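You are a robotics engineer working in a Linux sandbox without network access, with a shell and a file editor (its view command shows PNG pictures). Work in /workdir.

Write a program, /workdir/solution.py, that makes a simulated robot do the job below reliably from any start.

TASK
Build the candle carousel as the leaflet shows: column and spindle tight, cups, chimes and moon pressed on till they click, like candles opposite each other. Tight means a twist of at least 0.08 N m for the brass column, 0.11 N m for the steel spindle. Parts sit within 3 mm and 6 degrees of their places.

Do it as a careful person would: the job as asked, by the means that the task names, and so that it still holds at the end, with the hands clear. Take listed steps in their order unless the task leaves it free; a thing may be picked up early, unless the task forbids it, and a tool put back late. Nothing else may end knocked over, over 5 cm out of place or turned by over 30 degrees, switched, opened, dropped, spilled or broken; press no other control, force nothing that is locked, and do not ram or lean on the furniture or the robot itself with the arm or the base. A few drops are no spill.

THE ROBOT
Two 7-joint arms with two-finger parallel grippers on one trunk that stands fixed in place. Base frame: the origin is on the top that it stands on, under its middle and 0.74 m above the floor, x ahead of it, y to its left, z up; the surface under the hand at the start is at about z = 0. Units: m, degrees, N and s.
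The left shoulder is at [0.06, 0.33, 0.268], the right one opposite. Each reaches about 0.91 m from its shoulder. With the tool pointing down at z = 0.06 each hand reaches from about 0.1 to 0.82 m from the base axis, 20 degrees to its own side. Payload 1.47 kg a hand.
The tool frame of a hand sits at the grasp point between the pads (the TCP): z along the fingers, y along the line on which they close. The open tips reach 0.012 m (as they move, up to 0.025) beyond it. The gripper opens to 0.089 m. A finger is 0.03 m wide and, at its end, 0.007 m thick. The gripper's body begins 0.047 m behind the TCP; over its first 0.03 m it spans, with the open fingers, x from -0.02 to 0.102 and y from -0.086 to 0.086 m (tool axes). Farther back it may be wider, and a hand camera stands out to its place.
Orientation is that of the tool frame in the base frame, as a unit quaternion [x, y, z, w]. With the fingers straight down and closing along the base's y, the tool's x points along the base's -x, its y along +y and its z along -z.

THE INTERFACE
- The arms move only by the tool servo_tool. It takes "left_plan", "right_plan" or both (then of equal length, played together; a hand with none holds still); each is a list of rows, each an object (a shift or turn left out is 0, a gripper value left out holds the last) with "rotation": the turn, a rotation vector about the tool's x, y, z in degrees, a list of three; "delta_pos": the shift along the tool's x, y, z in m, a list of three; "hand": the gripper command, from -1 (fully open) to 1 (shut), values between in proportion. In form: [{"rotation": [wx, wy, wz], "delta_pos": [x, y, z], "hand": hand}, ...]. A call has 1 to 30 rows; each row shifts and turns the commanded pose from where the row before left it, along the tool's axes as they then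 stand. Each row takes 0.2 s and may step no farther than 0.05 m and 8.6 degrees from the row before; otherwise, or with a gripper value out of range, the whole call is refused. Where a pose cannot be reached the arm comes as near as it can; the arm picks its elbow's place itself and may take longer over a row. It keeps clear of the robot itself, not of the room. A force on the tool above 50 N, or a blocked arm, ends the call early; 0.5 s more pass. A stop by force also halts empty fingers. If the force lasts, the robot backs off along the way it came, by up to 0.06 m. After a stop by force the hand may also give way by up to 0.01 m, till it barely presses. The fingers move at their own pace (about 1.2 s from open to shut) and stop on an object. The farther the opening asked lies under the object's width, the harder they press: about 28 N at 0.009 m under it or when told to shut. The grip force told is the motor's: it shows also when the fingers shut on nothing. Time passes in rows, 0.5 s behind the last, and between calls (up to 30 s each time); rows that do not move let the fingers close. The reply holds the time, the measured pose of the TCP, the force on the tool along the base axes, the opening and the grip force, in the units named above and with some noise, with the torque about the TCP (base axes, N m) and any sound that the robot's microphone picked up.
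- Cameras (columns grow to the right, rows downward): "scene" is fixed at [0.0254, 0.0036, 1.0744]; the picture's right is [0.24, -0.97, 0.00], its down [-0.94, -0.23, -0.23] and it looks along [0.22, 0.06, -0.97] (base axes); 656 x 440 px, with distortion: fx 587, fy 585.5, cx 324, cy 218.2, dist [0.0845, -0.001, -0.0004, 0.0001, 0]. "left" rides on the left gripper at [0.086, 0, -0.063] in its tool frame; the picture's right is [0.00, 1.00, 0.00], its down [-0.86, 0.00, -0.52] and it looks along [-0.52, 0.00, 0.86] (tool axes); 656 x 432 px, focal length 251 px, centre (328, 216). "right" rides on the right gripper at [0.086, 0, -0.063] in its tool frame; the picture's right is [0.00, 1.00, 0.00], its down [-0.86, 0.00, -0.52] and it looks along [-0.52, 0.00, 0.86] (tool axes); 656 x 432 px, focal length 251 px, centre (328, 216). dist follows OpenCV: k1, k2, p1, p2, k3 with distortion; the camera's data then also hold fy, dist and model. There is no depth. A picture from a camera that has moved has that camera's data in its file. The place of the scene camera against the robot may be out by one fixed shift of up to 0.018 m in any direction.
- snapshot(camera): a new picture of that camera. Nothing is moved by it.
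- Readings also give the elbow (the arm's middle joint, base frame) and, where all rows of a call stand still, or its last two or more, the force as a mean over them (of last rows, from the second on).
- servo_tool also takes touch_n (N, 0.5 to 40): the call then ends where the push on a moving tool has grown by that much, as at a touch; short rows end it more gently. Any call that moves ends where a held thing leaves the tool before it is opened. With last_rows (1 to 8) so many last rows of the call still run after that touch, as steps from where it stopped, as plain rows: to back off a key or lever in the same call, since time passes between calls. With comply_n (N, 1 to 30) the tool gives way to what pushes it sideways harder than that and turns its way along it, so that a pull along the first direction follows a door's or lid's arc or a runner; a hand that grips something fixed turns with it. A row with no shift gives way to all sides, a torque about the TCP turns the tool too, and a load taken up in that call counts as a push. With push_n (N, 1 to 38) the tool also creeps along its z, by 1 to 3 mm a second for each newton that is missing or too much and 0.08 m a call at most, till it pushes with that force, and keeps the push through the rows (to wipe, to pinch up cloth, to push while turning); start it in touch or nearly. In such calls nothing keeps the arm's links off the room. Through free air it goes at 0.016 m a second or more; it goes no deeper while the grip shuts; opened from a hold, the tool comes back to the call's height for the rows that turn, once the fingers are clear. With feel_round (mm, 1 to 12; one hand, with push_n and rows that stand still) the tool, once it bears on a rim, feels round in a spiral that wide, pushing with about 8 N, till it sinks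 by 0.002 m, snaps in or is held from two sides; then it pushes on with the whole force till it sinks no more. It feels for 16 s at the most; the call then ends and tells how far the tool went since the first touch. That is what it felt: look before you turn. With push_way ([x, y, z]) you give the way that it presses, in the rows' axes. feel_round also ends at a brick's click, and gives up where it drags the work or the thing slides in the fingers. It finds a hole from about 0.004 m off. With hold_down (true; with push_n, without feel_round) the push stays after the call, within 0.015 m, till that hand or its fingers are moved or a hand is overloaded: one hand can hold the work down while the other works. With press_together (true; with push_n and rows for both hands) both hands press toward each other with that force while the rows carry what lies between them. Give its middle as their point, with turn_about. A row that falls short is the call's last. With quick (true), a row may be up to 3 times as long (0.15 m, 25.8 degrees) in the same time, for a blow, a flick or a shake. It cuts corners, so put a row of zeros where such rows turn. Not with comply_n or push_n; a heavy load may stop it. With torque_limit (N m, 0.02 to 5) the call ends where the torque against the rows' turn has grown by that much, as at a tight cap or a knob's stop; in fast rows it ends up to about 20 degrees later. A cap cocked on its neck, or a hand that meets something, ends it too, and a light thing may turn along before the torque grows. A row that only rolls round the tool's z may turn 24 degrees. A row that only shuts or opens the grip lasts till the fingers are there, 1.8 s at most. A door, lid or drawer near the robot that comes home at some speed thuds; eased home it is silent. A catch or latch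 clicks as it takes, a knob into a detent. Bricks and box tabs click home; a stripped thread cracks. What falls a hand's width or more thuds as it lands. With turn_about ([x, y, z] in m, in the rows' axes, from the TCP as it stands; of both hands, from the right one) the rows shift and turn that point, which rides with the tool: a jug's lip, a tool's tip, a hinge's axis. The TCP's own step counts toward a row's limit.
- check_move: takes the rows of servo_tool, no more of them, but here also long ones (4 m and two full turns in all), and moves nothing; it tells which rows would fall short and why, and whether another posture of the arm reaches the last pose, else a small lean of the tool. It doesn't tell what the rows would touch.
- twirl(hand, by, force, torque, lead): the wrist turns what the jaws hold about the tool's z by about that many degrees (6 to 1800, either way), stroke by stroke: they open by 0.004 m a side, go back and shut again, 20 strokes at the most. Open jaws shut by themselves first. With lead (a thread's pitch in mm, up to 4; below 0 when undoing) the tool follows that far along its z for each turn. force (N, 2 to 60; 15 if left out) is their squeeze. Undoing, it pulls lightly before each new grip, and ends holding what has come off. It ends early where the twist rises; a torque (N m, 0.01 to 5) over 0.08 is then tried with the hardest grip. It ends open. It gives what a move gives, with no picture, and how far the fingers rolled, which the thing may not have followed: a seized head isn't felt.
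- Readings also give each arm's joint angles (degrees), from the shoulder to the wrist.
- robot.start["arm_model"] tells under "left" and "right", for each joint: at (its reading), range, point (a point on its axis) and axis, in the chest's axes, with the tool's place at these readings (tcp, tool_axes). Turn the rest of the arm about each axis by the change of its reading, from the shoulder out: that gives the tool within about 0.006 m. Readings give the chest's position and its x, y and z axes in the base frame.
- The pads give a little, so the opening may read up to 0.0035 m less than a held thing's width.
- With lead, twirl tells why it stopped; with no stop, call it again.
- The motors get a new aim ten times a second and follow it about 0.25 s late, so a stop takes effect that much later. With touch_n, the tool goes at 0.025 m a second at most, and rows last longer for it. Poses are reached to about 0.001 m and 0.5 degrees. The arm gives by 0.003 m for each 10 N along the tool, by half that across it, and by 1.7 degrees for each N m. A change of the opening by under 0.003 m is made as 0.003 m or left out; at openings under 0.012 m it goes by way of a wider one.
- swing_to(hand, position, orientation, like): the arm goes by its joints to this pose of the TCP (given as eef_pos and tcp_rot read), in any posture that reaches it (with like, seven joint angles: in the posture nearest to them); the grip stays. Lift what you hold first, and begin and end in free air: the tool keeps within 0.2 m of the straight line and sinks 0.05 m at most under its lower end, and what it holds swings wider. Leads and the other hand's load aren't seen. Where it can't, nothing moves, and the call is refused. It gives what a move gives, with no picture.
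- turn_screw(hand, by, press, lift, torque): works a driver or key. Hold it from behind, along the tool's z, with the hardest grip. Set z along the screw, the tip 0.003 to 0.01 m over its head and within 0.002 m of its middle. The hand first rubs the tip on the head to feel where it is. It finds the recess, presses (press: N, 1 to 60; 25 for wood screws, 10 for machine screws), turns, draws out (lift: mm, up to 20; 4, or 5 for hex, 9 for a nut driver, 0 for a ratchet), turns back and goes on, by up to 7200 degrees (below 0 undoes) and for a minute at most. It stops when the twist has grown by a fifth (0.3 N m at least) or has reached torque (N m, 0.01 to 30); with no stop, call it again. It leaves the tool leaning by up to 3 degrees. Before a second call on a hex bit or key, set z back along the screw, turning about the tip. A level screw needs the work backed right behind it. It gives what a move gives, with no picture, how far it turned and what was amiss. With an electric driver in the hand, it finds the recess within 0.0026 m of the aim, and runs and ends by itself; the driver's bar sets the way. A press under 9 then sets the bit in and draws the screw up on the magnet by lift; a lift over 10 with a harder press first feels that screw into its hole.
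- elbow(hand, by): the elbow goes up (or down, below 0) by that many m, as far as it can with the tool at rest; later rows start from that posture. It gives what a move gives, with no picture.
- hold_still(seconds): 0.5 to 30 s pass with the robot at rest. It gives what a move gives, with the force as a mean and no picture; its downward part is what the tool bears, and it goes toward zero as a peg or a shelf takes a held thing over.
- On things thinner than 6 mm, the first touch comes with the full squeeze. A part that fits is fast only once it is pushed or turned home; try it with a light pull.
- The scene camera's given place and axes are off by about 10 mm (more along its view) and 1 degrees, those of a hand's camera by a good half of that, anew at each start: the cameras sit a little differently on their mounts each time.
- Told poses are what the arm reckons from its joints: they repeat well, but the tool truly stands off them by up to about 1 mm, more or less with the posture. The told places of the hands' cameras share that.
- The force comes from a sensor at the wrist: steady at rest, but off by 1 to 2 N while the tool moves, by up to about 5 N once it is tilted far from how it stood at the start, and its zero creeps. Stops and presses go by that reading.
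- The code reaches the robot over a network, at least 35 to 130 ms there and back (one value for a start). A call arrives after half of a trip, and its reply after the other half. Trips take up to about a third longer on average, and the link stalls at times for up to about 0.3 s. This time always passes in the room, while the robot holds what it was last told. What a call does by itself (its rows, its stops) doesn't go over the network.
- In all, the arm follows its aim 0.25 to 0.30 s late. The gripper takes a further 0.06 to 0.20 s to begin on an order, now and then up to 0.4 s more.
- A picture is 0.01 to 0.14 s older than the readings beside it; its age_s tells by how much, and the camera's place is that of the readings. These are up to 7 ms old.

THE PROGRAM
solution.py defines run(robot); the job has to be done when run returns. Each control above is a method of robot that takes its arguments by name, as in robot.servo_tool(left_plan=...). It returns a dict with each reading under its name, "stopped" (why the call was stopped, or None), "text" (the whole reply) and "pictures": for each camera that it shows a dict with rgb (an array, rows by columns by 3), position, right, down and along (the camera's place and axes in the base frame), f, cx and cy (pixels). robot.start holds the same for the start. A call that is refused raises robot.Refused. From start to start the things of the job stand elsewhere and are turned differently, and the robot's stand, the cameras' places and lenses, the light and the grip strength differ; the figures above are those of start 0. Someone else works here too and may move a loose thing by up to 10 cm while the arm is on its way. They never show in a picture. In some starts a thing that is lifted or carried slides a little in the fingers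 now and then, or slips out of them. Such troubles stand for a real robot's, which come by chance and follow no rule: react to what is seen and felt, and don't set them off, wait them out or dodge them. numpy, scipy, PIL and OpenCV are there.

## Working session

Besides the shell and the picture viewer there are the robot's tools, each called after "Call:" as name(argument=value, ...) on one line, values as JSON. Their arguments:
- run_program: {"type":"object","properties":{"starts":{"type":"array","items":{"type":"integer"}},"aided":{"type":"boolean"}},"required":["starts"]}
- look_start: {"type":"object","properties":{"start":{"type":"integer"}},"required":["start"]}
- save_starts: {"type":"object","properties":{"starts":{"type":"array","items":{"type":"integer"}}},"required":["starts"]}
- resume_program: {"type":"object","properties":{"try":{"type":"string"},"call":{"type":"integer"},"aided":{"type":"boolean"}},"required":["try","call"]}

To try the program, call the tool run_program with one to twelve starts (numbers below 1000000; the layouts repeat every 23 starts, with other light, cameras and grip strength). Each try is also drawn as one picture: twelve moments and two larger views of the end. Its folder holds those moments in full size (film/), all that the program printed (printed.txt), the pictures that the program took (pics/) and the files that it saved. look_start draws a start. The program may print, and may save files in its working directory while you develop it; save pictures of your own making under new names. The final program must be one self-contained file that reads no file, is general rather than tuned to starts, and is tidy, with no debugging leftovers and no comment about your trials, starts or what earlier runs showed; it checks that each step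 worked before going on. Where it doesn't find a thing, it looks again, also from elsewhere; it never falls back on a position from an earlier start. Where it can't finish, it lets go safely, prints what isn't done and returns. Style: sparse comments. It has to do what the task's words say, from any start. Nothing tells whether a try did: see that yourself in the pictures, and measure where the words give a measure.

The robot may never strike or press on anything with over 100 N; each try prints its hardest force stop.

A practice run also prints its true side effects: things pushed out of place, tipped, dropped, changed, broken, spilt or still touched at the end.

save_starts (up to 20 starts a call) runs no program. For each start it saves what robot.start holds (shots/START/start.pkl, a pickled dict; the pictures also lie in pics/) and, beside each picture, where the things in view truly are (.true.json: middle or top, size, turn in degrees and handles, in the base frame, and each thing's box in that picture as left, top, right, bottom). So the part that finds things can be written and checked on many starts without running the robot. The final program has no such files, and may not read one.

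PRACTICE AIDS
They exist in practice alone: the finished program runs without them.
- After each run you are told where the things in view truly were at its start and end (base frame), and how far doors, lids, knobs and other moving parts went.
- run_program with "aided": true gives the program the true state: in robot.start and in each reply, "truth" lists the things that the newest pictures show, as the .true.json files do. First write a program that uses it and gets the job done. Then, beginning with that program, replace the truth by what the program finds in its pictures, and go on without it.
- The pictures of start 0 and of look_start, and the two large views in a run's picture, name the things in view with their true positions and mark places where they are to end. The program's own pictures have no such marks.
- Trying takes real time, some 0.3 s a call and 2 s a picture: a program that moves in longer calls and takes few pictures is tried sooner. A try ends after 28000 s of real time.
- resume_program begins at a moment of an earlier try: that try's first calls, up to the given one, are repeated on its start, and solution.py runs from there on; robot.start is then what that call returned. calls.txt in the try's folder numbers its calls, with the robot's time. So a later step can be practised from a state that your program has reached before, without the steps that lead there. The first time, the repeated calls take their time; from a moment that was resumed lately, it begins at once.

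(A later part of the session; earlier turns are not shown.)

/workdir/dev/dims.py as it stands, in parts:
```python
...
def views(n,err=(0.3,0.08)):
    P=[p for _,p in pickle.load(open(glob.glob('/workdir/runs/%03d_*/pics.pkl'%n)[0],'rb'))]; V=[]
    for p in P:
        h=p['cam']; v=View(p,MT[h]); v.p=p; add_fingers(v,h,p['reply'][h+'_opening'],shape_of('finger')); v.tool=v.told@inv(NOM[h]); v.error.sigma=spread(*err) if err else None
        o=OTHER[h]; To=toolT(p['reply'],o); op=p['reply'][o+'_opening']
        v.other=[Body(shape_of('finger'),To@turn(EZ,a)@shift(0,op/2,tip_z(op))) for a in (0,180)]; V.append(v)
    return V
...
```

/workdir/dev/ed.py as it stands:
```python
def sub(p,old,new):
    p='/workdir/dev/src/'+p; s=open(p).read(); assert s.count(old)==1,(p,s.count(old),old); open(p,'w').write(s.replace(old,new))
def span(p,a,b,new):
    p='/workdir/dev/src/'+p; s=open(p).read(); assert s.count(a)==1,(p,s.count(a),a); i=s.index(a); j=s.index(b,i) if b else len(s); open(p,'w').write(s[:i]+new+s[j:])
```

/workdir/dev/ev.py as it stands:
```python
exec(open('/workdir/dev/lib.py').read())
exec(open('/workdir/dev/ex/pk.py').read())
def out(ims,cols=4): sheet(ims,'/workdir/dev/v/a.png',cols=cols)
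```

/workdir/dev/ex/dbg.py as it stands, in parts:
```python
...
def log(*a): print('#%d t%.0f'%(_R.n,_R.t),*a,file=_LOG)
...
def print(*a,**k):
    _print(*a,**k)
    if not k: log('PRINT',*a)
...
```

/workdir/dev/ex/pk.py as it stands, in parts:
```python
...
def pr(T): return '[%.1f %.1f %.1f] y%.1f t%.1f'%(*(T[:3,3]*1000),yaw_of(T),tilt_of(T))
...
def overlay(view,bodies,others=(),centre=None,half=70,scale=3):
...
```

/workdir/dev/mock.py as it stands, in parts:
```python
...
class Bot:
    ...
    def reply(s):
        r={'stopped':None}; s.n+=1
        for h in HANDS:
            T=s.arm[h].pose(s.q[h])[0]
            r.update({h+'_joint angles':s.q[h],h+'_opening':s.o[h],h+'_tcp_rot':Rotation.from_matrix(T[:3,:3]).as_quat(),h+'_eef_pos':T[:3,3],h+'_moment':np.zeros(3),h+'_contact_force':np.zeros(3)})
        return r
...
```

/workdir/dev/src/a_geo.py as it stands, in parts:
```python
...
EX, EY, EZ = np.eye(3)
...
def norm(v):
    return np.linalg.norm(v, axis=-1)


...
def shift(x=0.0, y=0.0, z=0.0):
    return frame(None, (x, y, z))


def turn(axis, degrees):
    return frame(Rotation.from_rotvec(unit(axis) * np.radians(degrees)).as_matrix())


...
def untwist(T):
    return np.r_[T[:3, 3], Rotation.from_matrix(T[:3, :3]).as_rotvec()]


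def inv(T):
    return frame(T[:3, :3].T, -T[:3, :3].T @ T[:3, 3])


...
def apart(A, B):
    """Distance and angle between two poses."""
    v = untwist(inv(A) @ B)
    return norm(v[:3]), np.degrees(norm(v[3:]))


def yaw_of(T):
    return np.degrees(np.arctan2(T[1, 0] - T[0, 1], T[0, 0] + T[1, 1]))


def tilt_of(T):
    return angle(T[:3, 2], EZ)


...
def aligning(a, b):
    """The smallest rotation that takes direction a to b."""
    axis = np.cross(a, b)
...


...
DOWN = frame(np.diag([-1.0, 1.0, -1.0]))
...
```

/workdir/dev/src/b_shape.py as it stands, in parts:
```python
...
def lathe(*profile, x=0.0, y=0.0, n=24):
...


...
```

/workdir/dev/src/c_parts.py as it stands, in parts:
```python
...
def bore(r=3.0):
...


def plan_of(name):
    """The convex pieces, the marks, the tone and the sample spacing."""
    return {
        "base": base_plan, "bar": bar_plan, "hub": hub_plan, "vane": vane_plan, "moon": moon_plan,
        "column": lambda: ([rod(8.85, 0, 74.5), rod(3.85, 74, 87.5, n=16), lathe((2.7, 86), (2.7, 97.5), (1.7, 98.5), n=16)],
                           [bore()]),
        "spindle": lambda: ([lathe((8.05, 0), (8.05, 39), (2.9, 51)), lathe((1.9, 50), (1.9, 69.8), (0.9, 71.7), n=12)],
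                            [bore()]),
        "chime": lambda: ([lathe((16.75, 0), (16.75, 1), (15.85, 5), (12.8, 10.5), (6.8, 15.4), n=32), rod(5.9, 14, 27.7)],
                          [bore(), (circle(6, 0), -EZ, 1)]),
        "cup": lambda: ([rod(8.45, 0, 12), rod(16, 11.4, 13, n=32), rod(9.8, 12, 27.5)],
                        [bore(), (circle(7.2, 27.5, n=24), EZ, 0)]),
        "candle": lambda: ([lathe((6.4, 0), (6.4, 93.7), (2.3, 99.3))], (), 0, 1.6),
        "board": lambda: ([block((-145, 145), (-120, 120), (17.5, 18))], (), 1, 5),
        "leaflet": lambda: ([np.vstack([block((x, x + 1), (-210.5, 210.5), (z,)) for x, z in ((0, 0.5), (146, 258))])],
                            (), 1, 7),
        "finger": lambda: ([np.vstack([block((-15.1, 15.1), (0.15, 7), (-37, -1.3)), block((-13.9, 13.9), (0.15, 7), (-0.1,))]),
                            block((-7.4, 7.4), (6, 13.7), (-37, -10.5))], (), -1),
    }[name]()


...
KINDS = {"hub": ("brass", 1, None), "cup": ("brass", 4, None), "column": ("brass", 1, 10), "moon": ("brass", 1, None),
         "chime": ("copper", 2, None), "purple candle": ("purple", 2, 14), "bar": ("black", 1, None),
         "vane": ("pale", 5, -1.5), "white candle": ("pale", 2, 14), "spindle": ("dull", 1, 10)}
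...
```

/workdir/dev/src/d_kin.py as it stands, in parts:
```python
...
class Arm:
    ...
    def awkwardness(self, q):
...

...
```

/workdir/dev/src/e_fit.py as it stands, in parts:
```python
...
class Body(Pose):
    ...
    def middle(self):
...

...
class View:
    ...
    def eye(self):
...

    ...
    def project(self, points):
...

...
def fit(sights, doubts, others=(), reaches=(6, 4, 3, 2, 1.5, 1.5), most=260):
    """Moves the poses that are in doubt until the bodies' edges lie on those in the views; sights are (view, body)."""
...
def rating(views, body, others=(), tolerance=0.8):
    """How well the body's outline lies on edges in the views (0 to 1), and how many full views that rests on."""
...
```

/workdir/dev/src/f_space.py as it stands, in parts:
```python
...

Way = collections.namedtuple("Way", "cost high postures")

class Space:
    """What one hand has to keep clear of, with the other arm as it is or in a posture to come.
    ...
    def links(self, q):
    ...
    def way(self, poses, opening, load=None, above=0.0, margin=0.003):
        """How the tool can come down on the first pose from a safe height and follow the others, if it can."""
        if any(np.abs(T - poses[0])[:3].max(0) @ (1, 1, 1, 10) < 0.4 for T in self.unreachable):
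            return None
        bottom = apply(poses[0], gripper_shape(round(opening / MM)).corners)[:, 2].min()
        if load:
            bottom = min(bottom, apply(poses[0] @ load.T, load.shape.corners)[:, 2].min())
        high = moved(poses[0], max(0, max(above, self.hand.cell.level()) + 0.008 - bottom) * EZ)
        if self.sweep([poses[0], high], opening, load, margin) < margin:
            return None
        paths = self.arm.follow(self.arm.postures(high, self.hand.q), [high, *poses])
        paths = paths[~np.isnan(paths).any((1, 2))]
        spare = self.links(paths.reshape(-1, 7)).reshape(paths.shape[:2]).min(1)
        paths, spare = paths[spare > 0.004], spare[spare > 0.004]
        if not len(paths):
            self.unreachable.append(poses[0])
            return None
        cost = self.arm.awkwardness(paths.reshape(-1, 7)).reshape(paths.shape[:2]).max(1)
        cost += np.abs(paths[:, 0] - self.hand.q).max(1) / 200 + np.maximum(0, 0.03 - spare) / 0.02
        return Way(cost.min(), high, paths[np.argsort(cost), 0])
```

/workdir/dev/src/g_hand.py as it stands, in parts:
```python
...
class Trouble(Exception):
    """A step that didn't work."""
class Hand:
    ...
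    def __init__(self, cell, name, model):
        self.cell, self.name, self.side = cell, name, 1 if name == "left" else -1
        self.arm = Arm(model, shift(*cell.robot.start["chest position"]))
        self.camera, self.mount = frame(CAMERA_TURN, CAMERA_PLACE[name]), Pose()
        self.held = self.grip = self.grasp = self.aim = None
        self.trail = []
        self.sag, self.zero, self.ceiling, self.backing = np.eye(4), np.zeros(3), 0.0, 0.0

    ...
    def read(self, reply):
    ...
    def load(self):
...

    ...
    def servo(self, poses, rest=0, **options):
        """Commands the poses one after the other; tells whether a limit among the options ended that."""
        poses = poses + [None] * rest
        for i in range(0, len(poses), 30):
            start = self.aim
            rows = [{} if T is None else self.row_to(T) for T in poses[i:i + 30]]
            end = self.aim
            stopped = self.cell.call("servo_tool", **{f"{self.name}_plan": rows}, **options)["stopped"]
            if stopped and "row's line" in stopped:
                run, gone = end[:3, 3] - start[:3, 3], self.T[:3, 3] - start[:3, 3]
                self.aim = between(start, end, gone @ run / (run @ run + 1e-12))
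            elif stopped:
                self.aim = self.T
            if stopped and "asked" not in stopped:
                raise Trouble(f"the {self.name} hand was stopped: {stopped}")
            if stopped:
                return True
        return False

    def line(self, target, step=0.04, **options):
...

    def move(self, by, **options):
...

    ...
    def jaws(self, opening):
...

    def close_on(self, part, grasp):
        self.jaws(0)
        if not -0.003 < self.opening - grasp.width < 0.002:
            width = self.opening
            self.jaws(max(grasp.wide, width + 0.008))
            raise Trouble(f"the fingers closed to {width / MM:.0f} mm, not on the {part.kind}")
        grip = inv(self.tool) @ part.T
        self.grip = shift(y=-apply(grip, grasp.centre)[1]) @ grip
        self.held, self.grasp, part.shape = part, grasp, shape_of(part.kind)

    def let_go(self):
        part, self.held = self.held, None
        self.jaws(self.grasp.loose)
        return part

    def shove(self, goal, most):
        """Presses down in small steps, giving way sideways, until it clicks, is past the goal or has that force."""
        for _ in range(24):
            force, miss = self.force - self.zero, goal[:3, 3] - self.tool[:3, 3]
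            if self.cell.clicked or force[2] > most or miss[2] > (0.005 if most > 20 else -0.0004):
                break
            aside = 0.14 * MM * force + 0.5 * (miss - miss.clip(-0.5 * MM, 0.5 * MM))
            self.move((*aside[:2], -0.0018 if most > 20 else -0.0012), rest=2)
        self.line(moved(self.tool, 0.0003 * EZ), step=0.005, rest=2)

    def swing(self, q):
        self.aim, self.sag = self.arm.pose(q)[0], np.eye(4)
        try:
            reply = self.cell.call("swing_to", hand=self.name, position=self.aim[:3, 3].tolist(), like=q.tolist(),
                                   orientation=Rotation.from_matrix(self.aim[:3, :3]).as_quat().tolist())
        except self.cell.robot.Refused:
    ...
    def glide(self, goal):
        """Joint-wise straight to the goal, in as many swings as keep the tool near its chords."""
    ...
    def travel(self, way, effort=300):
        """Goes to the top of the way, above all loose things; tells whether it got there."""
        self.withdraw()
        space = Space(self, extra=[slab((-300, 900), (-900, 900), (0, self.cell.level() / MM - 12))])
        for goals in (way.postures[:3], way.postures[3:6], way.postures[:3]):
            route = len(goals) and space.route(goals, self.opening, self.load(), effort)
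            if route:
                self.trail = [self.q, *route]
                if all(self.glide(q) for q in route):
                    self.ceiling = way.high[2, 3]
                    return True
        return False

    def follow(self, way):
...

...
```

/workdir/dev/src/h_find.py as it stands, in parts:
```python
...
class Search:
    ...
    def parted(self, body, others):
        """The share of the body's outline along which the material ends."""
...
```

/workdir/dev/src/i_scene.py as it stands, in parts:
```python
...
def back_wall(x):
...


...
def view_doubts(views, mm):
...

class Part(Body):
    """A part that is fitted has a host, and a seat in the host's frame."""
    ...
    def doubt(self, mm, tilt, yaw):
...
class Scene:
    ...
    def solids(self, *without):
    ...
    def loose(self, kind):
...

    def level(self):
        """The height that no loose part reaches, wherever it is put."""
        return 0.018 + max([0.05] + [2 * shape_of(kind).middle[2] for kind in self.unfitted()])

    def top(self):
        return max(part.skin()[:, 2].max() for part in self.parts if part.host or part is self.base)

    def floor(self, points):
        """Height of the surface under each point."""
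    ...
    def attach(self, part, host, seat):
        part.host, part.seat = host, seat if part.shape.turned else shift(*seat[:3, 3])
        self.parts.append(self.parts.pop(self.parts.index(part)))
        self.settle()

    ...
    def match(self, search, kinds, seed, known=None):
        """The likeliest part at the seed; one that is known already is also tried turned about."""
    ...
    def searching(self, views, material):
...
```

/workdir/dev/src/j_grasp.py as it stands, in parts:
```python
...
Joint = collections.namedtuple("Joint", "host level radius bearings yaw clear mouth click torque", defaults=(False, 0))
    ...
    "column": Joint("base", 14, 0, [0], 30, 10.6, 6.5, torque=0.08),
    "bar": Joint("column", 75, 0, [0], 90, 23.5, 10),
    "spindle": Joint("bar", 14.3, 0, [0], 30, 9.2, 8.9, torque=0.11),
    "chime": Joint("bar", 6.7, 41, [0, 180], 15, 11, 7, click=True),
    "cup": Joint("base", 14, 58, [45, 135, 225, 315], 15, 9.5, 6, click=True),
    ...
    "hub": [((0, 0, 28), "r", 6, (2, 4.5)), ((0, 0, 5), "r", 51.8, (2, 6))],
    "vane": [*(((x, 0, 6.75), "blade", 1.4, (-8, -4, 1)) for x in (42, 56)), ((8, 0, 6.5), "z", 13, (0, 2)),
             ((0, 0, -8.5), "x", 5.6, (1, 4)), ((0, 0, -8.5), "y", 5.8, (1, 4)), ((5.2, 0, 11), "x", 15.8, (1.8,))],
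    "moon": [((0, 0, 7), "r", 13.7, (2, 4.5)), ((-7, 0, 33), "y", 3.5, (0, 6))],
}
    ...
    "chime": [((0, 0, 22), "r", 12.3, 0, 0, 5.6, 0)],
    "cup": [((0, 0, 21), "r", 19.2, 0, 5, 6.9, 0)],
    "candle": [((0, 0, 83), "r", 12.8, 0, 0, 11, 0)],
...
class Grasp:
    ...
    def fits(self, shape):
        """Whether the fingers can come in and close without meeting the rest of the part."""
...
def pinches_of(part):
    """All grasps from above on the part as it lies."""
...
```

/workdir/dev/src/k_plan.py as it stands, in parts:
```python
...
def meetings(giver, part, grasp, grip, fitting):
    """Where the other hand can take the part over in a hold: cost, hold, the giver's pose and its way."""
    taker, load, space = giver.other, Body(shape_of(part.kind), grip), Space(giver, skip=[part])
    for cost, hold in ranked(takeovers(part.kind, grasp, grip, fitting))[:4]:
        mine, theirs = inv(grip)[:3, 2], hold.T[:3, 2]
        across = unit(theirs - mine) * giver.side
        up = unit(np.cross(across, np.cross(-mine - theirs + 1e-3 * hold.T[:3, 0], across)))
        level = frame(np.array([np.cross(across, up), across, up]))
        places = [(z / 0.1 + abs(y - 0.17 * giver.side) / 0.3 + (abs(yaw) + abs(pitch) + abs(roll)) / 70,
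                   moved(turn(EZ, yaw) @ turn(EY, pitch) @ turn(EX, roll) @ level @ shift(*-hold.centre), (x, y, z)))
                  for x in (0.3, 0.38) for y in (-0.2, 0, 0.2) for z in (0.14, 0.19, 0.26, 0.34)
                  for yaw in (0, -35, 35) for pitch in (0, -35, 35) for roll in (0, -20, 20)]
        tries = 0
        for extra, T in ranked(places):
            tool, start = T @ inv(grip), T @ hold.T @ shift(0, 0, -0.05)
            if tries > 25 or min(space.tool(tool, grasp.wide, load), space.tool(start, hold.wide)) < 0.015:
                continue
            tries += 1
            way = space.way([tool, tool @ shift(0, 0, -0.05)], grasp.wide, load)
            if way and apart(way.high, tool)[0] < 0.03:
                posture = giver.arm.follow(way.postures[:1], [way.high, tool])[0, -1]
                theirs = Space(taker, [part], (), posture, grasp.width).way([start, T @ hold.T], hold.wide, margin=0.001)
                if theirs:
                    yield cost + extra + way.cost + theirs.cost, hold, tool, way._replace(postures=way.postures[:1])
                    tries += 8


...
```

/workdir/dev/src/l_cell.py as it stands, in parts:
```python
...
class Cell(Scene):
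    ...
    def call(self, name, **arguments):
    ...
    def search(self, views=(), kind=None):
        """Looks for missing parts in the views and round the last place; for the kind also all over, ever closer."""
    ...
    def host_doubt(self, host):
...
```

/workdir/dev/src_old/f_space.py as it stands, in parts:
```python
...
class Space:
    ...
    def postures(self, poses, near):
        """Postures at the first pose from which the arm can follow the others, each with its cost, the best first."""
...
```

```bash
cd /workdir && sed -n '/^#819 /,/^#825 /p' runs/028_start19/log.txt | cut -c1-170; sed -n '/^#910 /,/^#958 /p' runs/028_start19/log.txt | grep -v '  \. \|> [ifsa]' | cut -c1-170; cat > /tmp/a.py <<'E'
exec(open('/workdir/dev/ev.py').read())
import re
c,a,k=load('028_start19/ev/0825_fetch.pkl')
part=min(c.loose('vane'),key=lambda p:norm(p.T[:2,3]-(0.174,-0.356))); print(pr(part.T), part.middle())
for b in c.boards: print(pr(b.T))
for hand in c.hands.values():
    sp=Space(hand,skip=[part]); n=0; free=0; ways=0
    for g in pinches_of(part):
        tool=part.T@g.T; n+=1
        if tool[2,2]<-0.35 and sp.tool(tool,g.width)>0 and sp.tool(tool,g.wide)>0:
            free+=1; w=sp.way([tool@shift(0,0,-0.03),tool],g.wide,margin=0.001)
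            if g.fits(part.shape): print(hand.name,g.centre*1000,'lean %.0f yaw %.0f'%(tilt_of(tool@inv(DOWN)),yaw_of(tool@inv(DOWN))),bool(w), end='; ')
    print(n,free)
E
python3 /tmp/a.py | cut -c1-1500
```

```text
#819 t1228   . swing r [ 519.8 -360.4  420.2] F [-0.3  0.9  0.7] Mz 0.01 o 14.0 q [ -4   0   1  86   0  95 146] off 1 !! head pan, tilt: [6.0, 61.9]
#819 t1228 > drag right vane
#820 t1233   . servo r [ 519.9 -359.9  420.3] F [-0.3  0.5  0.6] Mz 0.01 o 0.0  !! head pan, tilt: [6.0, 61.9]
#821 t1240   . swing r [ 180.9 -368.5  100.4] F [-0.4  0.3  0.2] Mz 0.01 o 0.0 q [  34  -35  -33  167  154  -46 -141] off 3 !! head pan, tilt: [6.0, 61.9]
#822 t1240   . servo r [ 180.3 -368.6   85.4] F [-0.3  0.6  0.4] Mz 0.01 o 0.0  !! right hand out of reach, approached as far as the arm can: row 1 (row 1: the arm would 
#823 t1247   . servo r [ 181.1 -368.8   85.7] F [-0.2  0.6  0.1] Mz 0.01 o 0.0  !! head pan, tilt: [6.0, 61.9]
#824 t1248   . servo r [ 181.1 -368.8   85.7] F [-0.2  0.6  0.2] Mz 0.01 o 0.0  !! right hand out of reach, approached as far as the arm can: row 1 (row 1: the arm would 
#825 t1249   . servo r [ 181.2 -368.5  100.1] F [-0.1  0.2  0.5] Mz 0.01 o 0.0  !! head pan, tilt: [6.0, 61.9]
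#913 t1433 < inspect 2 views m0.64 GONE 
#913 t1433 < identify 2 views, missing [] cpu 2.7
#918 t1440 < inspect 2 views m0.66 -> [175.0 -353.6 13.1] y-12.3 t28.6 m0.59 moved [-0.1 -0.2 0.4 | 1.6 0.4 0.3] TRUE d[-0.6  0.2 -0.6] y-12.0 t29 
#918 t1440 < search [] cpu 3.1
#924 t1449 < inspect 2 views m0.59 -> [175.5 -353.8 12.6] y-12.4 t30.2 m0.67 moved [0.6 0.2 -0.5 | -1.6 -0.6 -0.2] TRUE d[-0.1  0.1 -0.8] y-12.0 t29 
#925 t1453 > drag right vane
#931 t1473 < fetch None cpu 7.7
#937 t1481 < inspect 2 views m0.67 -> [175.3 -353.6 13.0] y-12.2 t27.5 m0.64 moved [-0.3 -0.0 0.4 | 2.7 0.3 0.3] TRUE d[-0.3  0.4 -0.6] y-12.0 t29 
#938 t1485 > drag right vane
#943 t1499 < fetch None cpu 4.2
#948 t1503 < inspect 2 views m0.64 -> [177.1 -347.8 13.2] y-17.3 t27.8 m0.62 moved [0.6 5.2 2.9 | -0.4 2.6 -4.5] TRUE d[-0.3  0.2 -0.5] y-17.0 t29 
#948 t1503 > pick right vane
[174.1 -356.0 13.0] y-9.5 t28.0 [ 0.21 -0.36  0.01]
[356.4 294.1 -0.7] y-1.4 t0.0
[359.9 -258.4 -0.8] y0.1 t0.0Traceback (most recent call last):
  File "/tmp/a.py", line 7, in <module>
    sp=Space(hand,skip=[part]); n=0; free=0; ways=0
  File "/workdir/dev/src/f_space.py", line 24, in __init__
    fixtures = [*cell.fixtures, *extra]
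                 ^^^^^^^^^^^^^
  File "/workdir/dev/src/i_scene.py", line 50, in fixtures
    return [*self.room, self.wall, self.back, self.leaflet, *self.boards, *self.clutter]
                                   ^^^^^^^^^
AttributeError: 'Cell' object has no attribute 'back'
```

```bash
cd /workdir && cat runs/02[678]_start*/log.txt | grep 'out of reach' | sed 's/F \[.*!!//' | cut -c1-260 | awk '!s[substr($0,70)]++' | head -8; cat runs/02[678]_start*/log.txt | grep -c 'out of reach'; cat runs/028_start*/log.txt | grep -c REFUSED;  cat runs/028_start*/log.txt | grep -o 'off [0-9]*' | awk '{n++; if($2>=10)a++; if($2>=20)b++} END{print n,a,b}'; sed -i 's/^part=min/c.back=back_wall(0.68)\npart=min/' /tmp/a.py; python3 /tmp/a.py | cut -c1-1200; grep -n "def awkwardness" -A14 dev/src/d_kin.py; grep -n "def postures" -A18 dev/src/d_kin.py
```

```text
#822 t1240   . servo r [ 180.3 -368.6   85.4]  right hand out of reach, approached as far as the arm can: row 1 (row 1: the arm would meet the robot's body; short by 0.005 m and 0.0 degrees) | head pan, tilt: [6.0, 61.9]
#824 t1248   . servo r [ 181.1 -368.8   85.7]  right hand out of reach, approached as far as the arm can: row 1 (row 1: the arm would meet the robot's body; short by 0.047 m and 0.0 degrees) | head pan, tilt: [6.0, 61.9]
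#837 t1280   . servo r [ 181.  -369.3   85.6]  right hand out of reach, approached as far as the arm can: row 1 (row 1: the arm would meet the robot's body; short by 0.046 m and 0.0 degrees) | head pan, tilt: [6.0, 61.9]
#864 t1349   . servo r [ 181.9 -365.7   84.6]  right hand out of reach, approached as far as the arm can: row 1 (row 1: the arm would meet the robot's body; short by 0.045 m and 0.0 degrees) | head pan, tilt: [6.0, 61.9]
8
32
1483 34 10
[174.1 -356.0 13.0] y-9.5 t28.0 [ 0.21 -0.36  0.01]
[356.4 294.1 -0.7] y-1.4 t0.0
[359.9 -258.4 -0.8] y0.1 t0.0
210 0
210 1
79:    def awkwardness(self, q):
80-        tight = np.maximum(0, 25 - np.minimum(q - self.low, self.high - q))
81-        straight_wrist = np.maximum(0, 25 - np.abs(q[..., 5]))
82-        elbow = self.balls(q)[:, 16, 2]
83-        twisted = (q[..., 2] / 150) ** 2 + (q[..., 4] / 170) ** 2 + 0.8 * (q[..., 5] < 0)
84-        return ((tight ** 2).sum(-1) + straight_wrist ** 2) / 300 + 8 * np.maximum(0, 0.52 - elbow) + twisted
85-
86-    def postures(self, target, near=None):
87-        """Different joint sets that reach the target, within the joints' ranges."""
88-        wrist = apply(target, (0, 0, -0.2)) - self.shoulder
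89-        bearing = np.degrees(np.arctan2(wrist[1], wrist[0]))
90-        side = self.side
91-        seeds = np.array([(side * (bearing - swivel), -10, side * swivel, 125, roll, 60 if abs(roll) < 100 else -30, 0)
92-                          for swivel in (-60, -30, 0, 30, 60) for roll in (-150, -70, 0, 70, 150)], float)
93-        rot = Rotation.from_matrix(self.pose(seeds)[:, :3, :3].transpose(0, 2, 1) @ target[:3, :3]).as_quat()
86:    def postures(self, target, near=None):
87-        """Different joint sets that reach the target, within the joints' ranges."""
88-        wrist = apply(target, (0, 0, -0.2)) - self.shoulder
89-        bearing = np.degrees(np.arctan2(wrist[1], wrist[0]))
90-        side = self.side
91-        seeds = np.array([(side * (bearing - swivel), -10, side * swivel, 125, roll, 60 if abs(roll) < 100 else -30, 0)
92-                          for swivel in (-60, -30, 0, 30, 60) for roll in (-150, -70, 0, 70, 150)], float)
93-        rot = Rotation.from_matrix(self.pose(seeds)[:, :3, :3].transpose(0, 2, 1) @ target[:3, :3]).as_quat()
94-        seeds[:, 6] = side * np.degrees(2 * np.arctan2(rot[:, 2], rot[:, 3]))
95-        if near is not None:
96-            seeds = np.vstack([near, seeds])
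97-        q, reached = self.solve(target, seeds)
98-        q = (q + 178) % 360 - 178
99-        q[:, 3] = (q[:, 3] + 90) % 360 - 90
100-        return q[reached & (self.room(q) > 4)]
101-
102-    def follow(self, q, poses):
103-        """The postures passed on straight lines through the poses from each of q; NaN where that fails."""
104-        path, here = [q], poses[0]
```

```bash
cd /workdir && cat >> dev/ev.py <<'E'
_load=load
def load(pat,robot=None):
    c,a,k=_load(pat,robot)
    cell=c if isinstance(c,Scene) else c.cell
    if not hasattr(cell,'back'): cell.back=back_wall(cell.leaflet.T[0,3]+0.185)
    for h in cell.hands.values(): h.__dict__.setdefault('shunned',[])
    return c,a,k
E
cat > /tmp/a.py <<'E'
exec(open('/workdir/dev/ev.py').read())
import collections
R=collections.defaultdict(list)
for f in sorted(glob.glob('/workdir/runs/028_start*/ev/*_sits.pkl')):
    c,a,k=load(f); part,views=a
    seen, host = Part(part.kind, part.T), Part(part.host.kind, part.host.T)
    others = c.solids(part, part.host)
    fit([(view, body) for view in views for body in (seen, host)],{seen: seen.doubt(2.5, 3, 4), host: c.host_doubt(host), **view_doubts(views[1:], 1.2)}, others, (5, 3, 2, 1.5))
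    miss = inv(part.seat) @ inv(host.T) @ seen.T
    R[part.kind.split()[-1]].append([*untwist(miss)*np.r_[[1000]*3,[57.3]*3],*rating(views, seen, [*others, host]),len(views)])
np.set_printoptions(precision=2,suppress=True,linewidth=200)
for k,v in R.items():
    v=np.array(v); print(k,len(v),'med',np.median(v,0),'min merit %.2f'%v[:,6].min(),'maxabs',np.abs(v[:,:6]).max(0))
print(np.array(R['vane']))
E
python3 /tmp/a.py
```

```text
column 5 med [ 0.03  0.03  0.67  0.06 -0.05  0.01  0.88  1.    1.  ] min merit 0.78 maxabs [0.25 0.24 1.16 0.3  0.46 0.06]
bar 5 med [-0.15 -0.08  0.06  0.33  0.11  0.08  0.74  2.    2.  ] min merit 0.71 maxabs [1.28 0.27 0.85 0.76 1.02 0.29]
spindle 5 med [-0.38  0.03 -0.55 -0.38  0.27  2.04  0.75  1.    1.  ] min merit 0.63 maxabs [0.49 1.15 1.07 1.18 0.9  4.7 ]
chime 10 med [ 0.1  -0.1   1.06  1.12 -0.09 -0.05  0.81  2.    2.  ] min merit 0.72 maxabs [0.53 0.83 1.76 3.58 5.97 2.04]
cup 18 med [ 0.07 -0.19 -0.1  -0.13 -0.13 -0.    0.73  2.    2.  ] min merit 0.61 maxabs [0.41 0.44 0.9  1.92 2.44 0.09]
candle 17 med [-0.07  0.05  0.6   0.09 -0.14 -0.    0.8   2.    2.  ] min merit 0.74 maxabs [0.64 0.78 3.01 0.95 0.48 0.  ]
hub 4 med [-0.15 -0.32 -0.29  0.23  0.07  0.2   0.78  2.    2.  ] min merit 0.75 maxabs [0.36 0.59 0.43 0.43 0.11 0.27]
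vane 19 med [ 0.09  0.08  0.14  0.84  1.4  -0.03  0.58  2.    2.  ] min merit 0.12 maxabs [1.55 0.76 4.44 4.03 4.9  1.48]
moon 1 med [ 0.13 -0.05  0.   -0.22  0.14  0.29  0.79  1.5   2.  ] min merit 0.79 maxabs [0.13 0.05 0.   0.22 0.14 0.29]
[[-0.09 -0.47  0.18 -1.51  2.32  0.28  0.73  2.    2.  ]
 [ 0.21  0.25  0.    1.2   2.36 -0.03  0.68  2.    2.  ]
 [-1.01  0.2   2.2   1.66 -1.8   0.39  0.39  2.    2.  ]
 [ 0.74 -0.02  0.07  0.84  2.35 -0.49  0.65  3.    3.  ]
 [-0.28  0.12  0.76  0.21  3.68 -0.15  0.74  2.    2.  ]
 [ 1.55 -0.02  0.3   3.02 -2.74  0.83  0.42  1.    1.  ]
 [ 0.04 -0.13  0.68  1.28  2.88 -0.36  0.64  2.    2.  ]
 [ 0.89  0.49 -0.58  2.85  4.9  -0.48  0.58  2.    2.  ]
 [-0.11 -0.4   4.44 -1.6  -1.45 -0.55  0.32  2.    2.  ]
 [ 1.15 -0.29 -0.15 -1.65 -0.99  0.21  0.12  3.    3.  ]
 [-0.77  0.08 -0.12  1.73  2.97 -0.35  0.77  2.    2.  ]
 [ 0.22 -0.41  0.14 -0.58  2.77  0.11  0.69  2.    2.  ]
 [ 1.   -0.16  0.69 -1.54  1.28 -0.7   0.57  2.    2.  ]
 [-0.67  0.11  0.35  1.25 -0.66  1.48  0.42  2.    2.  ]
 [ 0.86  0.76 -0.57  4.03 -4.53  0.18  0.54  1.84  2.  ]
 [ 0.99  0.18 -0.03  0.49  1.4  -0.03  0.54  3.    3.  ]
 [-0.05  0.01  0.42 -0.11  2.41 -0.09  0.59  2.    2.  ]
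 [-0.85  0.21 -1.27  1.8  -2.25 -0.12  0.49  2.    2.  ]
 [ 0.09  0.17 -0.03  0.8   0.91  0.06  0.59  2.    2.  ]]
```

```bash
cd /workdir && cat > /tmp/a.py <<'E'
import re
for s in ('028_start0','028_start1','028_start13','028_start14','028_start19','026_start10','026_start2','026_start7'):
    L=open('/workdir/runs/%s/log.txt'%s).read().split('\n'); base=0; o=[]; last=''
    for i,l in enumerate(L):
        m=re.search(r'check_carousel True .*? y(\S+)',l)
        if m: base=float(m[1])
        if '> measure' in l: last=l.split()[-1]
        m=re.search(r'(< sits True|host) \[.*?\] y(\S+)',l)
        if m and ((m[1]=='host' and last=='bar') or (m[1]!='host' and 'sits bar' in L[i-1])): o.append('%s%.1f'%(m[1][2],(float(m[2])-base+45)%90-45))
        if '< bites' in l: o.append('B'+l.split()[-1][0])
    print(s,*o)
    idx=[i for i,l in enumerate(L) if '> screw' in l and 'spindle' in l]
    if idx:
        j=next((j for j in range(idx[0],len(L)) if '> sits' in L[j]),None)
        if j: print('    ',*[re.search(r'Mz (\S+)',l)[1]+('*' if 'stopped' in l else '')+('o' if float(re.search(r' o (\S+)',l)[1])>19 else '') for l in L[idx[0]:j] if 'servo l' in l][-26:])
E
python3 /tmp/a.py
```

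```text
028_start0 BT s0.0 s-0.1 BF s0.1 BF s0.0 BT s-5.2 s-5.5
     0.02 0.00o 0.00o -0.01 -0.03 0.01 0.01 0.00o -0.01o -0.02 0.06* 0.07 0.07 0.10 0.10 0.09 0.10 0.16 0.17 0.14 0.15 0.12 0.09 0.12 0.00o 0.00o
028_start1 BT s0.0 s0.2 BT s-1.0 s1.2
     0.03 0.02o 0.01o 0.01 0.00 0.01 0.01 0.01o 0.01o 0.00 -0.01 0.01 0.01 0.01o 0.01o -0.01 -0.07* 0.12 0.10 0.11 0.12 0.12 0.22 0.01o 0.01o 0.01o
028_start13 BT s0.3 s0.2 BT s-1.7 s-1.8
     -0.01 -0.11* 0.11 0.09 0.09 0.12 0.12 0.10 0.09 0.09 0.11 0.10 0.11 0.12 0.12 -0.02o -0.02o -0.01 -0.12* 0.08 0.13 0.09 0.14 0.19 -0.01o -0.02o
028_start14 BT s0.0 s0.2 BF s0.2 BF s0.2 BT s-4.6 s-5.1
     0.01o 0.02o 0.02 0.03 0.04 0.04 0.01o 0.02o 0.02 -0.09* 0.11 0.11 0.12 0.13 0.12 0.14 0.14 0.18 0.17 0.15 0.16 0.14 0.10 0.03o 0.02o 0.01o
028_start19 BT s0.2 s0.1 BT s-1.7 s-1.4
     0.01 -0.01o 0.00o -0.01 0.01 0.00 0.01 -0.01o 0.00o 0.01 -0.01 -0.01 -0.01 0.00o -0.01o -0.03 -0.06* 0.08 0.09 0.08 0.12 0.11 0.19 0.00o -0.01o -0.02o
026_start10 s0.0 s0.0 s0.1 s-0.8 s-0.4 s-0.2 s1.7 s1.6
     0.02 0.03 0.01o 0.02o 0.03 0.00 0.01 0.02 0.02o 0.01o 0.01 0.01 0.02 0.01 0.02o 0.01o 0.02 -0.06* 0.11 0.10 0.12 0.13 0.13 0.20 0.01o 0.02o
026_start2 s0.0 s0.3 s0.3
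026_start7 s0.0 s0.1 s0.0 s-0.6 s-0.7 s-0.6 s-0.5
     0.02 -0.01o -0.01o -0.01 -0.01 0.00 0.00 0.00o -0.02o 0.00 -0.06* 0.06 0.06 0.08 0.08 0.11 0.11 0.09 0.13 0.08 0.12 0.13 0.16 0.16 -0.01o 0.00o
```

```bash
cd /workdir && cat > /tmp/a.py <<'E'
exec(open('/workdir/dev/ev.py').read())
import re
for s in (0,1,4,13,14,19):
    L=open('/workdir/runs/028_start%d/log.txt'%s).read().split('\n')
    for i,l in enumerate(L):
        if 'GONE' in l:
            n=int(l.split()[0][1:]); kind=next(x for x in L[i::-1] if '> inspect' in x).split('inspect ')[1]
            print(s,n,kind,l.split('inspect')[1][:16],end=' | ')
            fs=glob.glob('/workdir/runs/028_start%d/ev/%04d_identify.pkl'%(s,n))
            if fs:
                c,a,k=load(fs[0]); se=c.searching(a[0],KINDS[kind][0])
                b=c.match(se,[kind],c.last_seen)
                if b: print(pr(b.T),'m%.2f rating %.2f parted %.2f'%(b.merit,rating(a[0],b,c.solids())[0],se.parted(b,c.solids())),'from',c.last_seen*1000,end='')
            print()
E
python3 /tmp/a.py
```

```text
0 79 vane  2 views m0.43 G | 
0 739 vane  2 views m0.41 G | 
0 751 cup  2 views m0.62 G | [399.9 130.2 -0.4] y169.5 t1.5 m0.21 rating 0.36 parted 0.27 from [400.49 139.74  13.88]
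0 767 vane  2 views m0.56 G | 
0 786 vane  2 views m0.46 G | 
0 883 vane  2 views m0.49 G | 
0 977 vane  2 views m0.40 G | 
0 1077 vane  2 views m0.42 G | 
1 814 vane  2 views m0.70 G | [437.6 -208.3 17.7] y-178.8 t2.6 m0.27 rating 0.27 parted 0.57 from [ 400.11 -219.7    31.19]
1 818 vane  2 views m0.43 G | 
1 839 vane  2 views m0.54 G | [497.1 -394.8 2.6] y155.8 t86.9 m0.44 rating 0.48 parted 0.69 from [ 460.96 -399.5     7.95]
1 986 vane  2 views m0.61 G | [344.7 -261.0 18.6] y67.5 t0.8 m0.16 rating 0.14 parted 0.51 from [ 341.02 -219.12   32.13]
1 987 vane  0 views m0.49 G | 
1 1001 vane  2 views m0.44 G | 
1 1010 vane  2 views m0.59 G | [444.2 -437.5 -9.0] y6.3 t125.6 m0.02 rating 0.17 parted 0.38 from [ 464.84 -437.3     8.09]
1 1022 vane  2 views m0.40 G | 
1 1038 vane  2 views m0.53 G | [381.1 -205.4 21.1] y-107.2 t90.5 m0.33 rating 0.36 parted 0.66 from [ 353.99 -228.82   26.53]
1 1045 vane  2 views m0.43 G | 
13 1186 vane  2 views m0.00 G | [316.1 -77.5 24.1] y-110.1 t126.9 m0.26 rating 0.33 parted 0.46 from [304.02 -98.92 180.42]
14 894 vane  2 views m0.72 G | 
14 900 vane  2 views m0.55 G | 
14 949 vane  2 views m0.72 G | 
14 984 vane  2 views m0.71 G | 
14 988 vane  2 views m0.43 G | 
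14 1070 vane  2 views m0.53 G | 
14 1076 vane  2 views m0.00 G | [378.2 180.8 21.6] y-163.1 t61.6 m0.15 rating 0.25 parted 0.73 from [340.21 180.66  32.95]
14 1080 vane  2 views m0.46 G | 
14 1084 vane  2 views m0.41 G | 
14 1129 vane  2 views m0.52 G | 
19 913 vane  2 views m0.64 G | [176.5 -398.3 34.5] y40.2 t21.9 m0.07 rating 0.09 parted 0.49 from [ 189.64 -405.56   13.63]
```

```bash
cd /workdir && cat > /tmp/a.py <<'E'
exec(open('/workdir/dev/ev.py').read())
ims=[]
for s,n,kind in ((1,814,'vane'),(1,839,'vane'),(1,1038,'vane'),(14,1076,'vane'),(0,751,'cup')):
    c,a,k=load('028_start%d/ev/%04d_identify.pkl'%(s,n)); se=c.searching(a[0],KINDS[kind][0])
    b=c.match(se,[kind],c.last_seen)
    for v in a[0]: ims.append(overlay(v,[b],c.solids(),v.project(c.last_seen),100,1.5))
out(ims[::2]+ims[1::2],5)
E
python3 /tmp/a.py
```

```text
(no output)
```

View /workdir/dev/v/a.png

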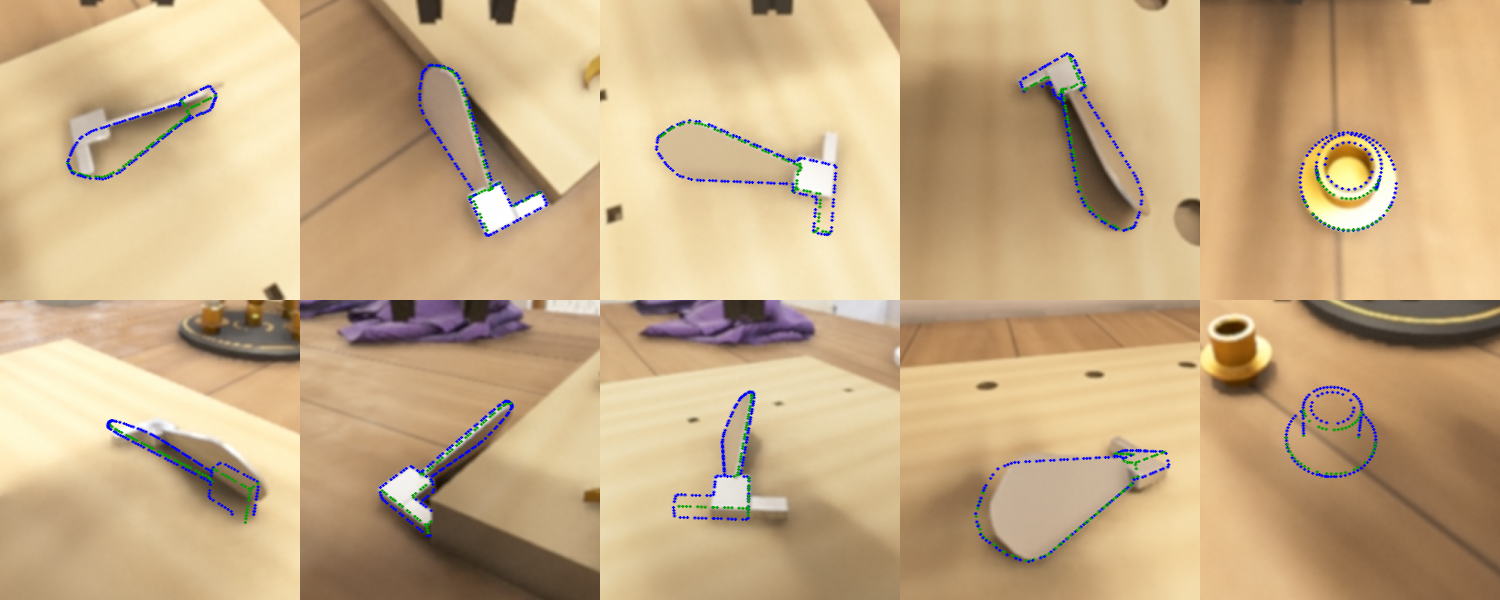

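```bash
cd /workdir && cat > /tmp/e.py <<'E'
exec(open('/workdir/dev/ed.py').read())
# parts
sub('c_parts.py','''lambda: ([lathe((8.05, 0), (8.05, 39), (2.9, 51)), lathe((1.9, 50), (1.9, 69.8), (0.9, 71.7), n=12)],
                            [bore()]),''','''lambda: ([lathe((7.85, 0), (7.95, 39), (2.9, 51)), lathe((1.9, 50), (1.9, 69.8), (0.9, 71.7), n=12)],
                            [bore()]),''')
sub('j_grasp.py','''    "bar": Joint("column", 75, 0, [0], 90, 23.5, 10),
    "spindle": Joint("bar", 14.3, 0, [0], 30, 9.2, 8.9, torque=0.11),
    "chime": Joint("bar", 6.7, 41,''','''    "bar": Joint("column", 75, 0, [1.5], 90, 23.5, 10),  # Tightening the spindle drags it back by about that much.
    "spindle": Joint("column", 88.8, 0, [0], 30, 9.7, 7.6, torque=0.11),
    "chime": Joint("bar", 7.2, 41,''')
sub('j_grasp.py','''((8, 0, 6.5), "z", 13, (0, 2)),
             ((0, 0, -8.5), "x", 5.6, (1, 4)), ((0, 0, -8.5), "y", 5.8, (1, 4)), ((5.2, 0, 11), "x", 15.8, (1.8,))],''',
'''((8, 0, 6.5), "z", 13, (0, 2)),
             ((0, 0, -8.5), "x", 5.6, (1, 4)), ((0, 0, -8.5), "y", 5.8, (1, 4)), ((5.2, 0, 11), "x", 15.8, (1.8,)),
             ((5, 0, 7), "y", 5.8, (1, 4))],''')
sub('j_grasp.py','''    "cup": [((0, 0, 21), "r", 19.2, 0, 5, 6.9, 0)],''','''    "cup": [((0, 0, 21), "r", 19.2, 0, 5, 6.9, 0), ((0, 0, 21), "r", 19.2, 0, 9, 6.9, 0.7)],''')
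# space
span('f_space.py','''        paths = self.arm.follow(self.arm.postures(high, self.hand.q), [high, *poses])''',None,'''        postures, cost = self.tracks(self.arm.postures(high, self.hand.q), [high, *poses])
        if not len(postures):
            self.unreachable.append(poses[0])
            return None
        return Way(cost.min(), [high, *poses], postures[np.argsort(cost)])

    def tracks(self, postures, poses):
        """Those of the postures from which the arm can follow the poses, and their costs."""
        paths = self.arm.follow(postures, poses)
        paths = paths[~np.isnan(paths).any((1, 2))]
        for shunned in self.hand.shunned:
            paths = paths[np.abs(paths - shunned)[..., :6].max(2).min(1) > 12]
        spare = self.links(paths.reshape(-1, 7)).reshape(paths.shape[:2]).min(1)
        cost = self.arm.awkwardness(paths.reshape(-1, 7)).reshape(paths.shape[:2]).max(1)
        cost += np.abs(paths[:, 0] - self.hand.q).max(1) / 200 + np.maximum(0, 0.03 - spare) / 0.02
        return paths[spare > 0.004, 0], cost[spare > 0.004]
''')
sub('f_space.py','''"cost high postures")''','''"cost poses postures")''')
sub('k_plan.py','''            if way and apart(way.high, tool)[0] < 0.03:
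                posture = giver.arm.follow(way.postures[:1], [way.high, tool])[0, -1]''','''            if way and apart(way.poses[0], tool)[0] < 0.03:
                posture = giver.arm.follow(way.postures[:1], way.poses[:2])[0, -1]''')
# hand
sub('g_hand.py','''        self.trail = []
''','''        self.trail, self.shunned = [], []
''')
sub('g_hand.py','''            stopped = self.cell.call("servo_tool", **{f"{self.name}_plan": rows}, **options)["stopped"]
''','''            reply = self.cell.call("servo_tool", **{f"{self.name}_plan": rows}, **options)
            stopped = reply["stopped"]
            if "out of reach" in reply["text"] and not stopped and apart(end, self.T)[0] > 0.003:
                self.aim = self.T
                self.shunned.append(self.q)
                raise Trouble(f"the {self.name} hand fell short of its aim")
''')
sub('g_hand.py','''                if all(self.glide(q) for q in route):
                    self.ceiling = way.high[2, 3]
                    return True
''','''                arrived = all(self.glide(q) for q in route)
                distance, turned = apart(way.poses[0], self.T)
                if arrived or distance < 0.004 and turned < 2 and len(space.tracks(self.q[None], way.poses)[0]):
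                    self.ceiling = way.poses[0][2, 3]
                    return True
''')
sub('g_hand.py','''    def let_go(self):
        part, self.held = self.held, None
        self.jaws(self.grasp.loose)
        return part
''','''    def let_go(self):
        self.held = None
        self.jaws(self.grasp.loose)

    def lift(self, height, pivot=None):
        """Lifts the part gently. One that stands in a hole is first set upright about the pivot, and rocked if it binds."""
        start, tilts = self.tool, [np.eye(4)]
        if pivot is not None:
            rocks = [turn(axis, a) for axis in (EX, EY) for a in (2, -2)]
            tilts = [shift(*pivot) @ rock @ aligning(self.held.T[:3, 2], EZ) @ shift(*-pivot) for rock in tilts + rocks]
        for tilt in tilts:
            self.line(tilt @ start, rest=2)
            free = self.zero[2] - 3.5
            if not self.move(height * EZ, step=0.002, rest=2, touch_n=4) and self.force[2] > free:
                return
        self.line(start, rest=2)
        kind = self.held.kind
        self.let_go()
        raise Trouble(f"the {kind} is caught")
''')
sub('g_hand.py','''    def close_on(self, part, grasp):
        self.jaws(0)
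''','''    def close_on(self, part, grasp):
        self.zero = self.force
        self.jaws(0)
''')
# scene
sub('i_scene.py','''        part.host, part.seat = host, seat if part.shape.turned else shift(*seat[:3, 3])
''','''        sag = turn(EY, 2.6 * (part.kind == "vane"))
        part.host, part.seat = host, seat @ sag if part.shape.turned else shift(*seat[:3, 3])
''')
sub('i_scene.py','''    def level(self):''','''    def carousel(self):
        return [part for part in self.parts if part.host or part is self.base]

    def level(self):''')
sub('i_scene.py','''for part in self.parts if part.host or part is self.base)

    def floor''','''for part in self.carousel())

    def floor''')
E
python3 /tmp/e.py; grep -n "def aligning" -A8 dev/src/a_geo.py; grep -n "def steps" -A8 dev/src/a_geo.py; grep -n "\.high\b" dev/src/*.py dev/*.py dev/ex/dbg.py | grep -v "arm.high\|self.high" | cut -c1-150
```

```text
88:def aligning(a, b):
89-    """The smallest rotation that takes direction a to b."""
90-    axis = np.cross(a, b)
91-    if norm(axis) < 1e-9:
92-        axis = np.cross(a, [0.6, 0.48, 0.64])
93-    return turn(axis, angle(a, b))
94-
95-
96-def between(A, B, s):
101:def steps(A, B, length, degrees):
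102-    distance, turned = apart(A, B)
103-    n = int(max(1, np.ceil(distance / length - 1e-6), np.ceil(turned / degrees - 1e-6)))
104-    return [between(A, B, (i + 1) / n) for i in range(n)]
105-
106-
107-def wrapped(degrees):
108-    return (degrees + 180) % 360 - 180
109-
dev/mdbg.py:12:        for g in way.postures[:3]: print(' goal',g.round(),way.high[:3,3],'links %.3f tool %.3f'%(space.links(g[None])[0],space.tool(h.
```

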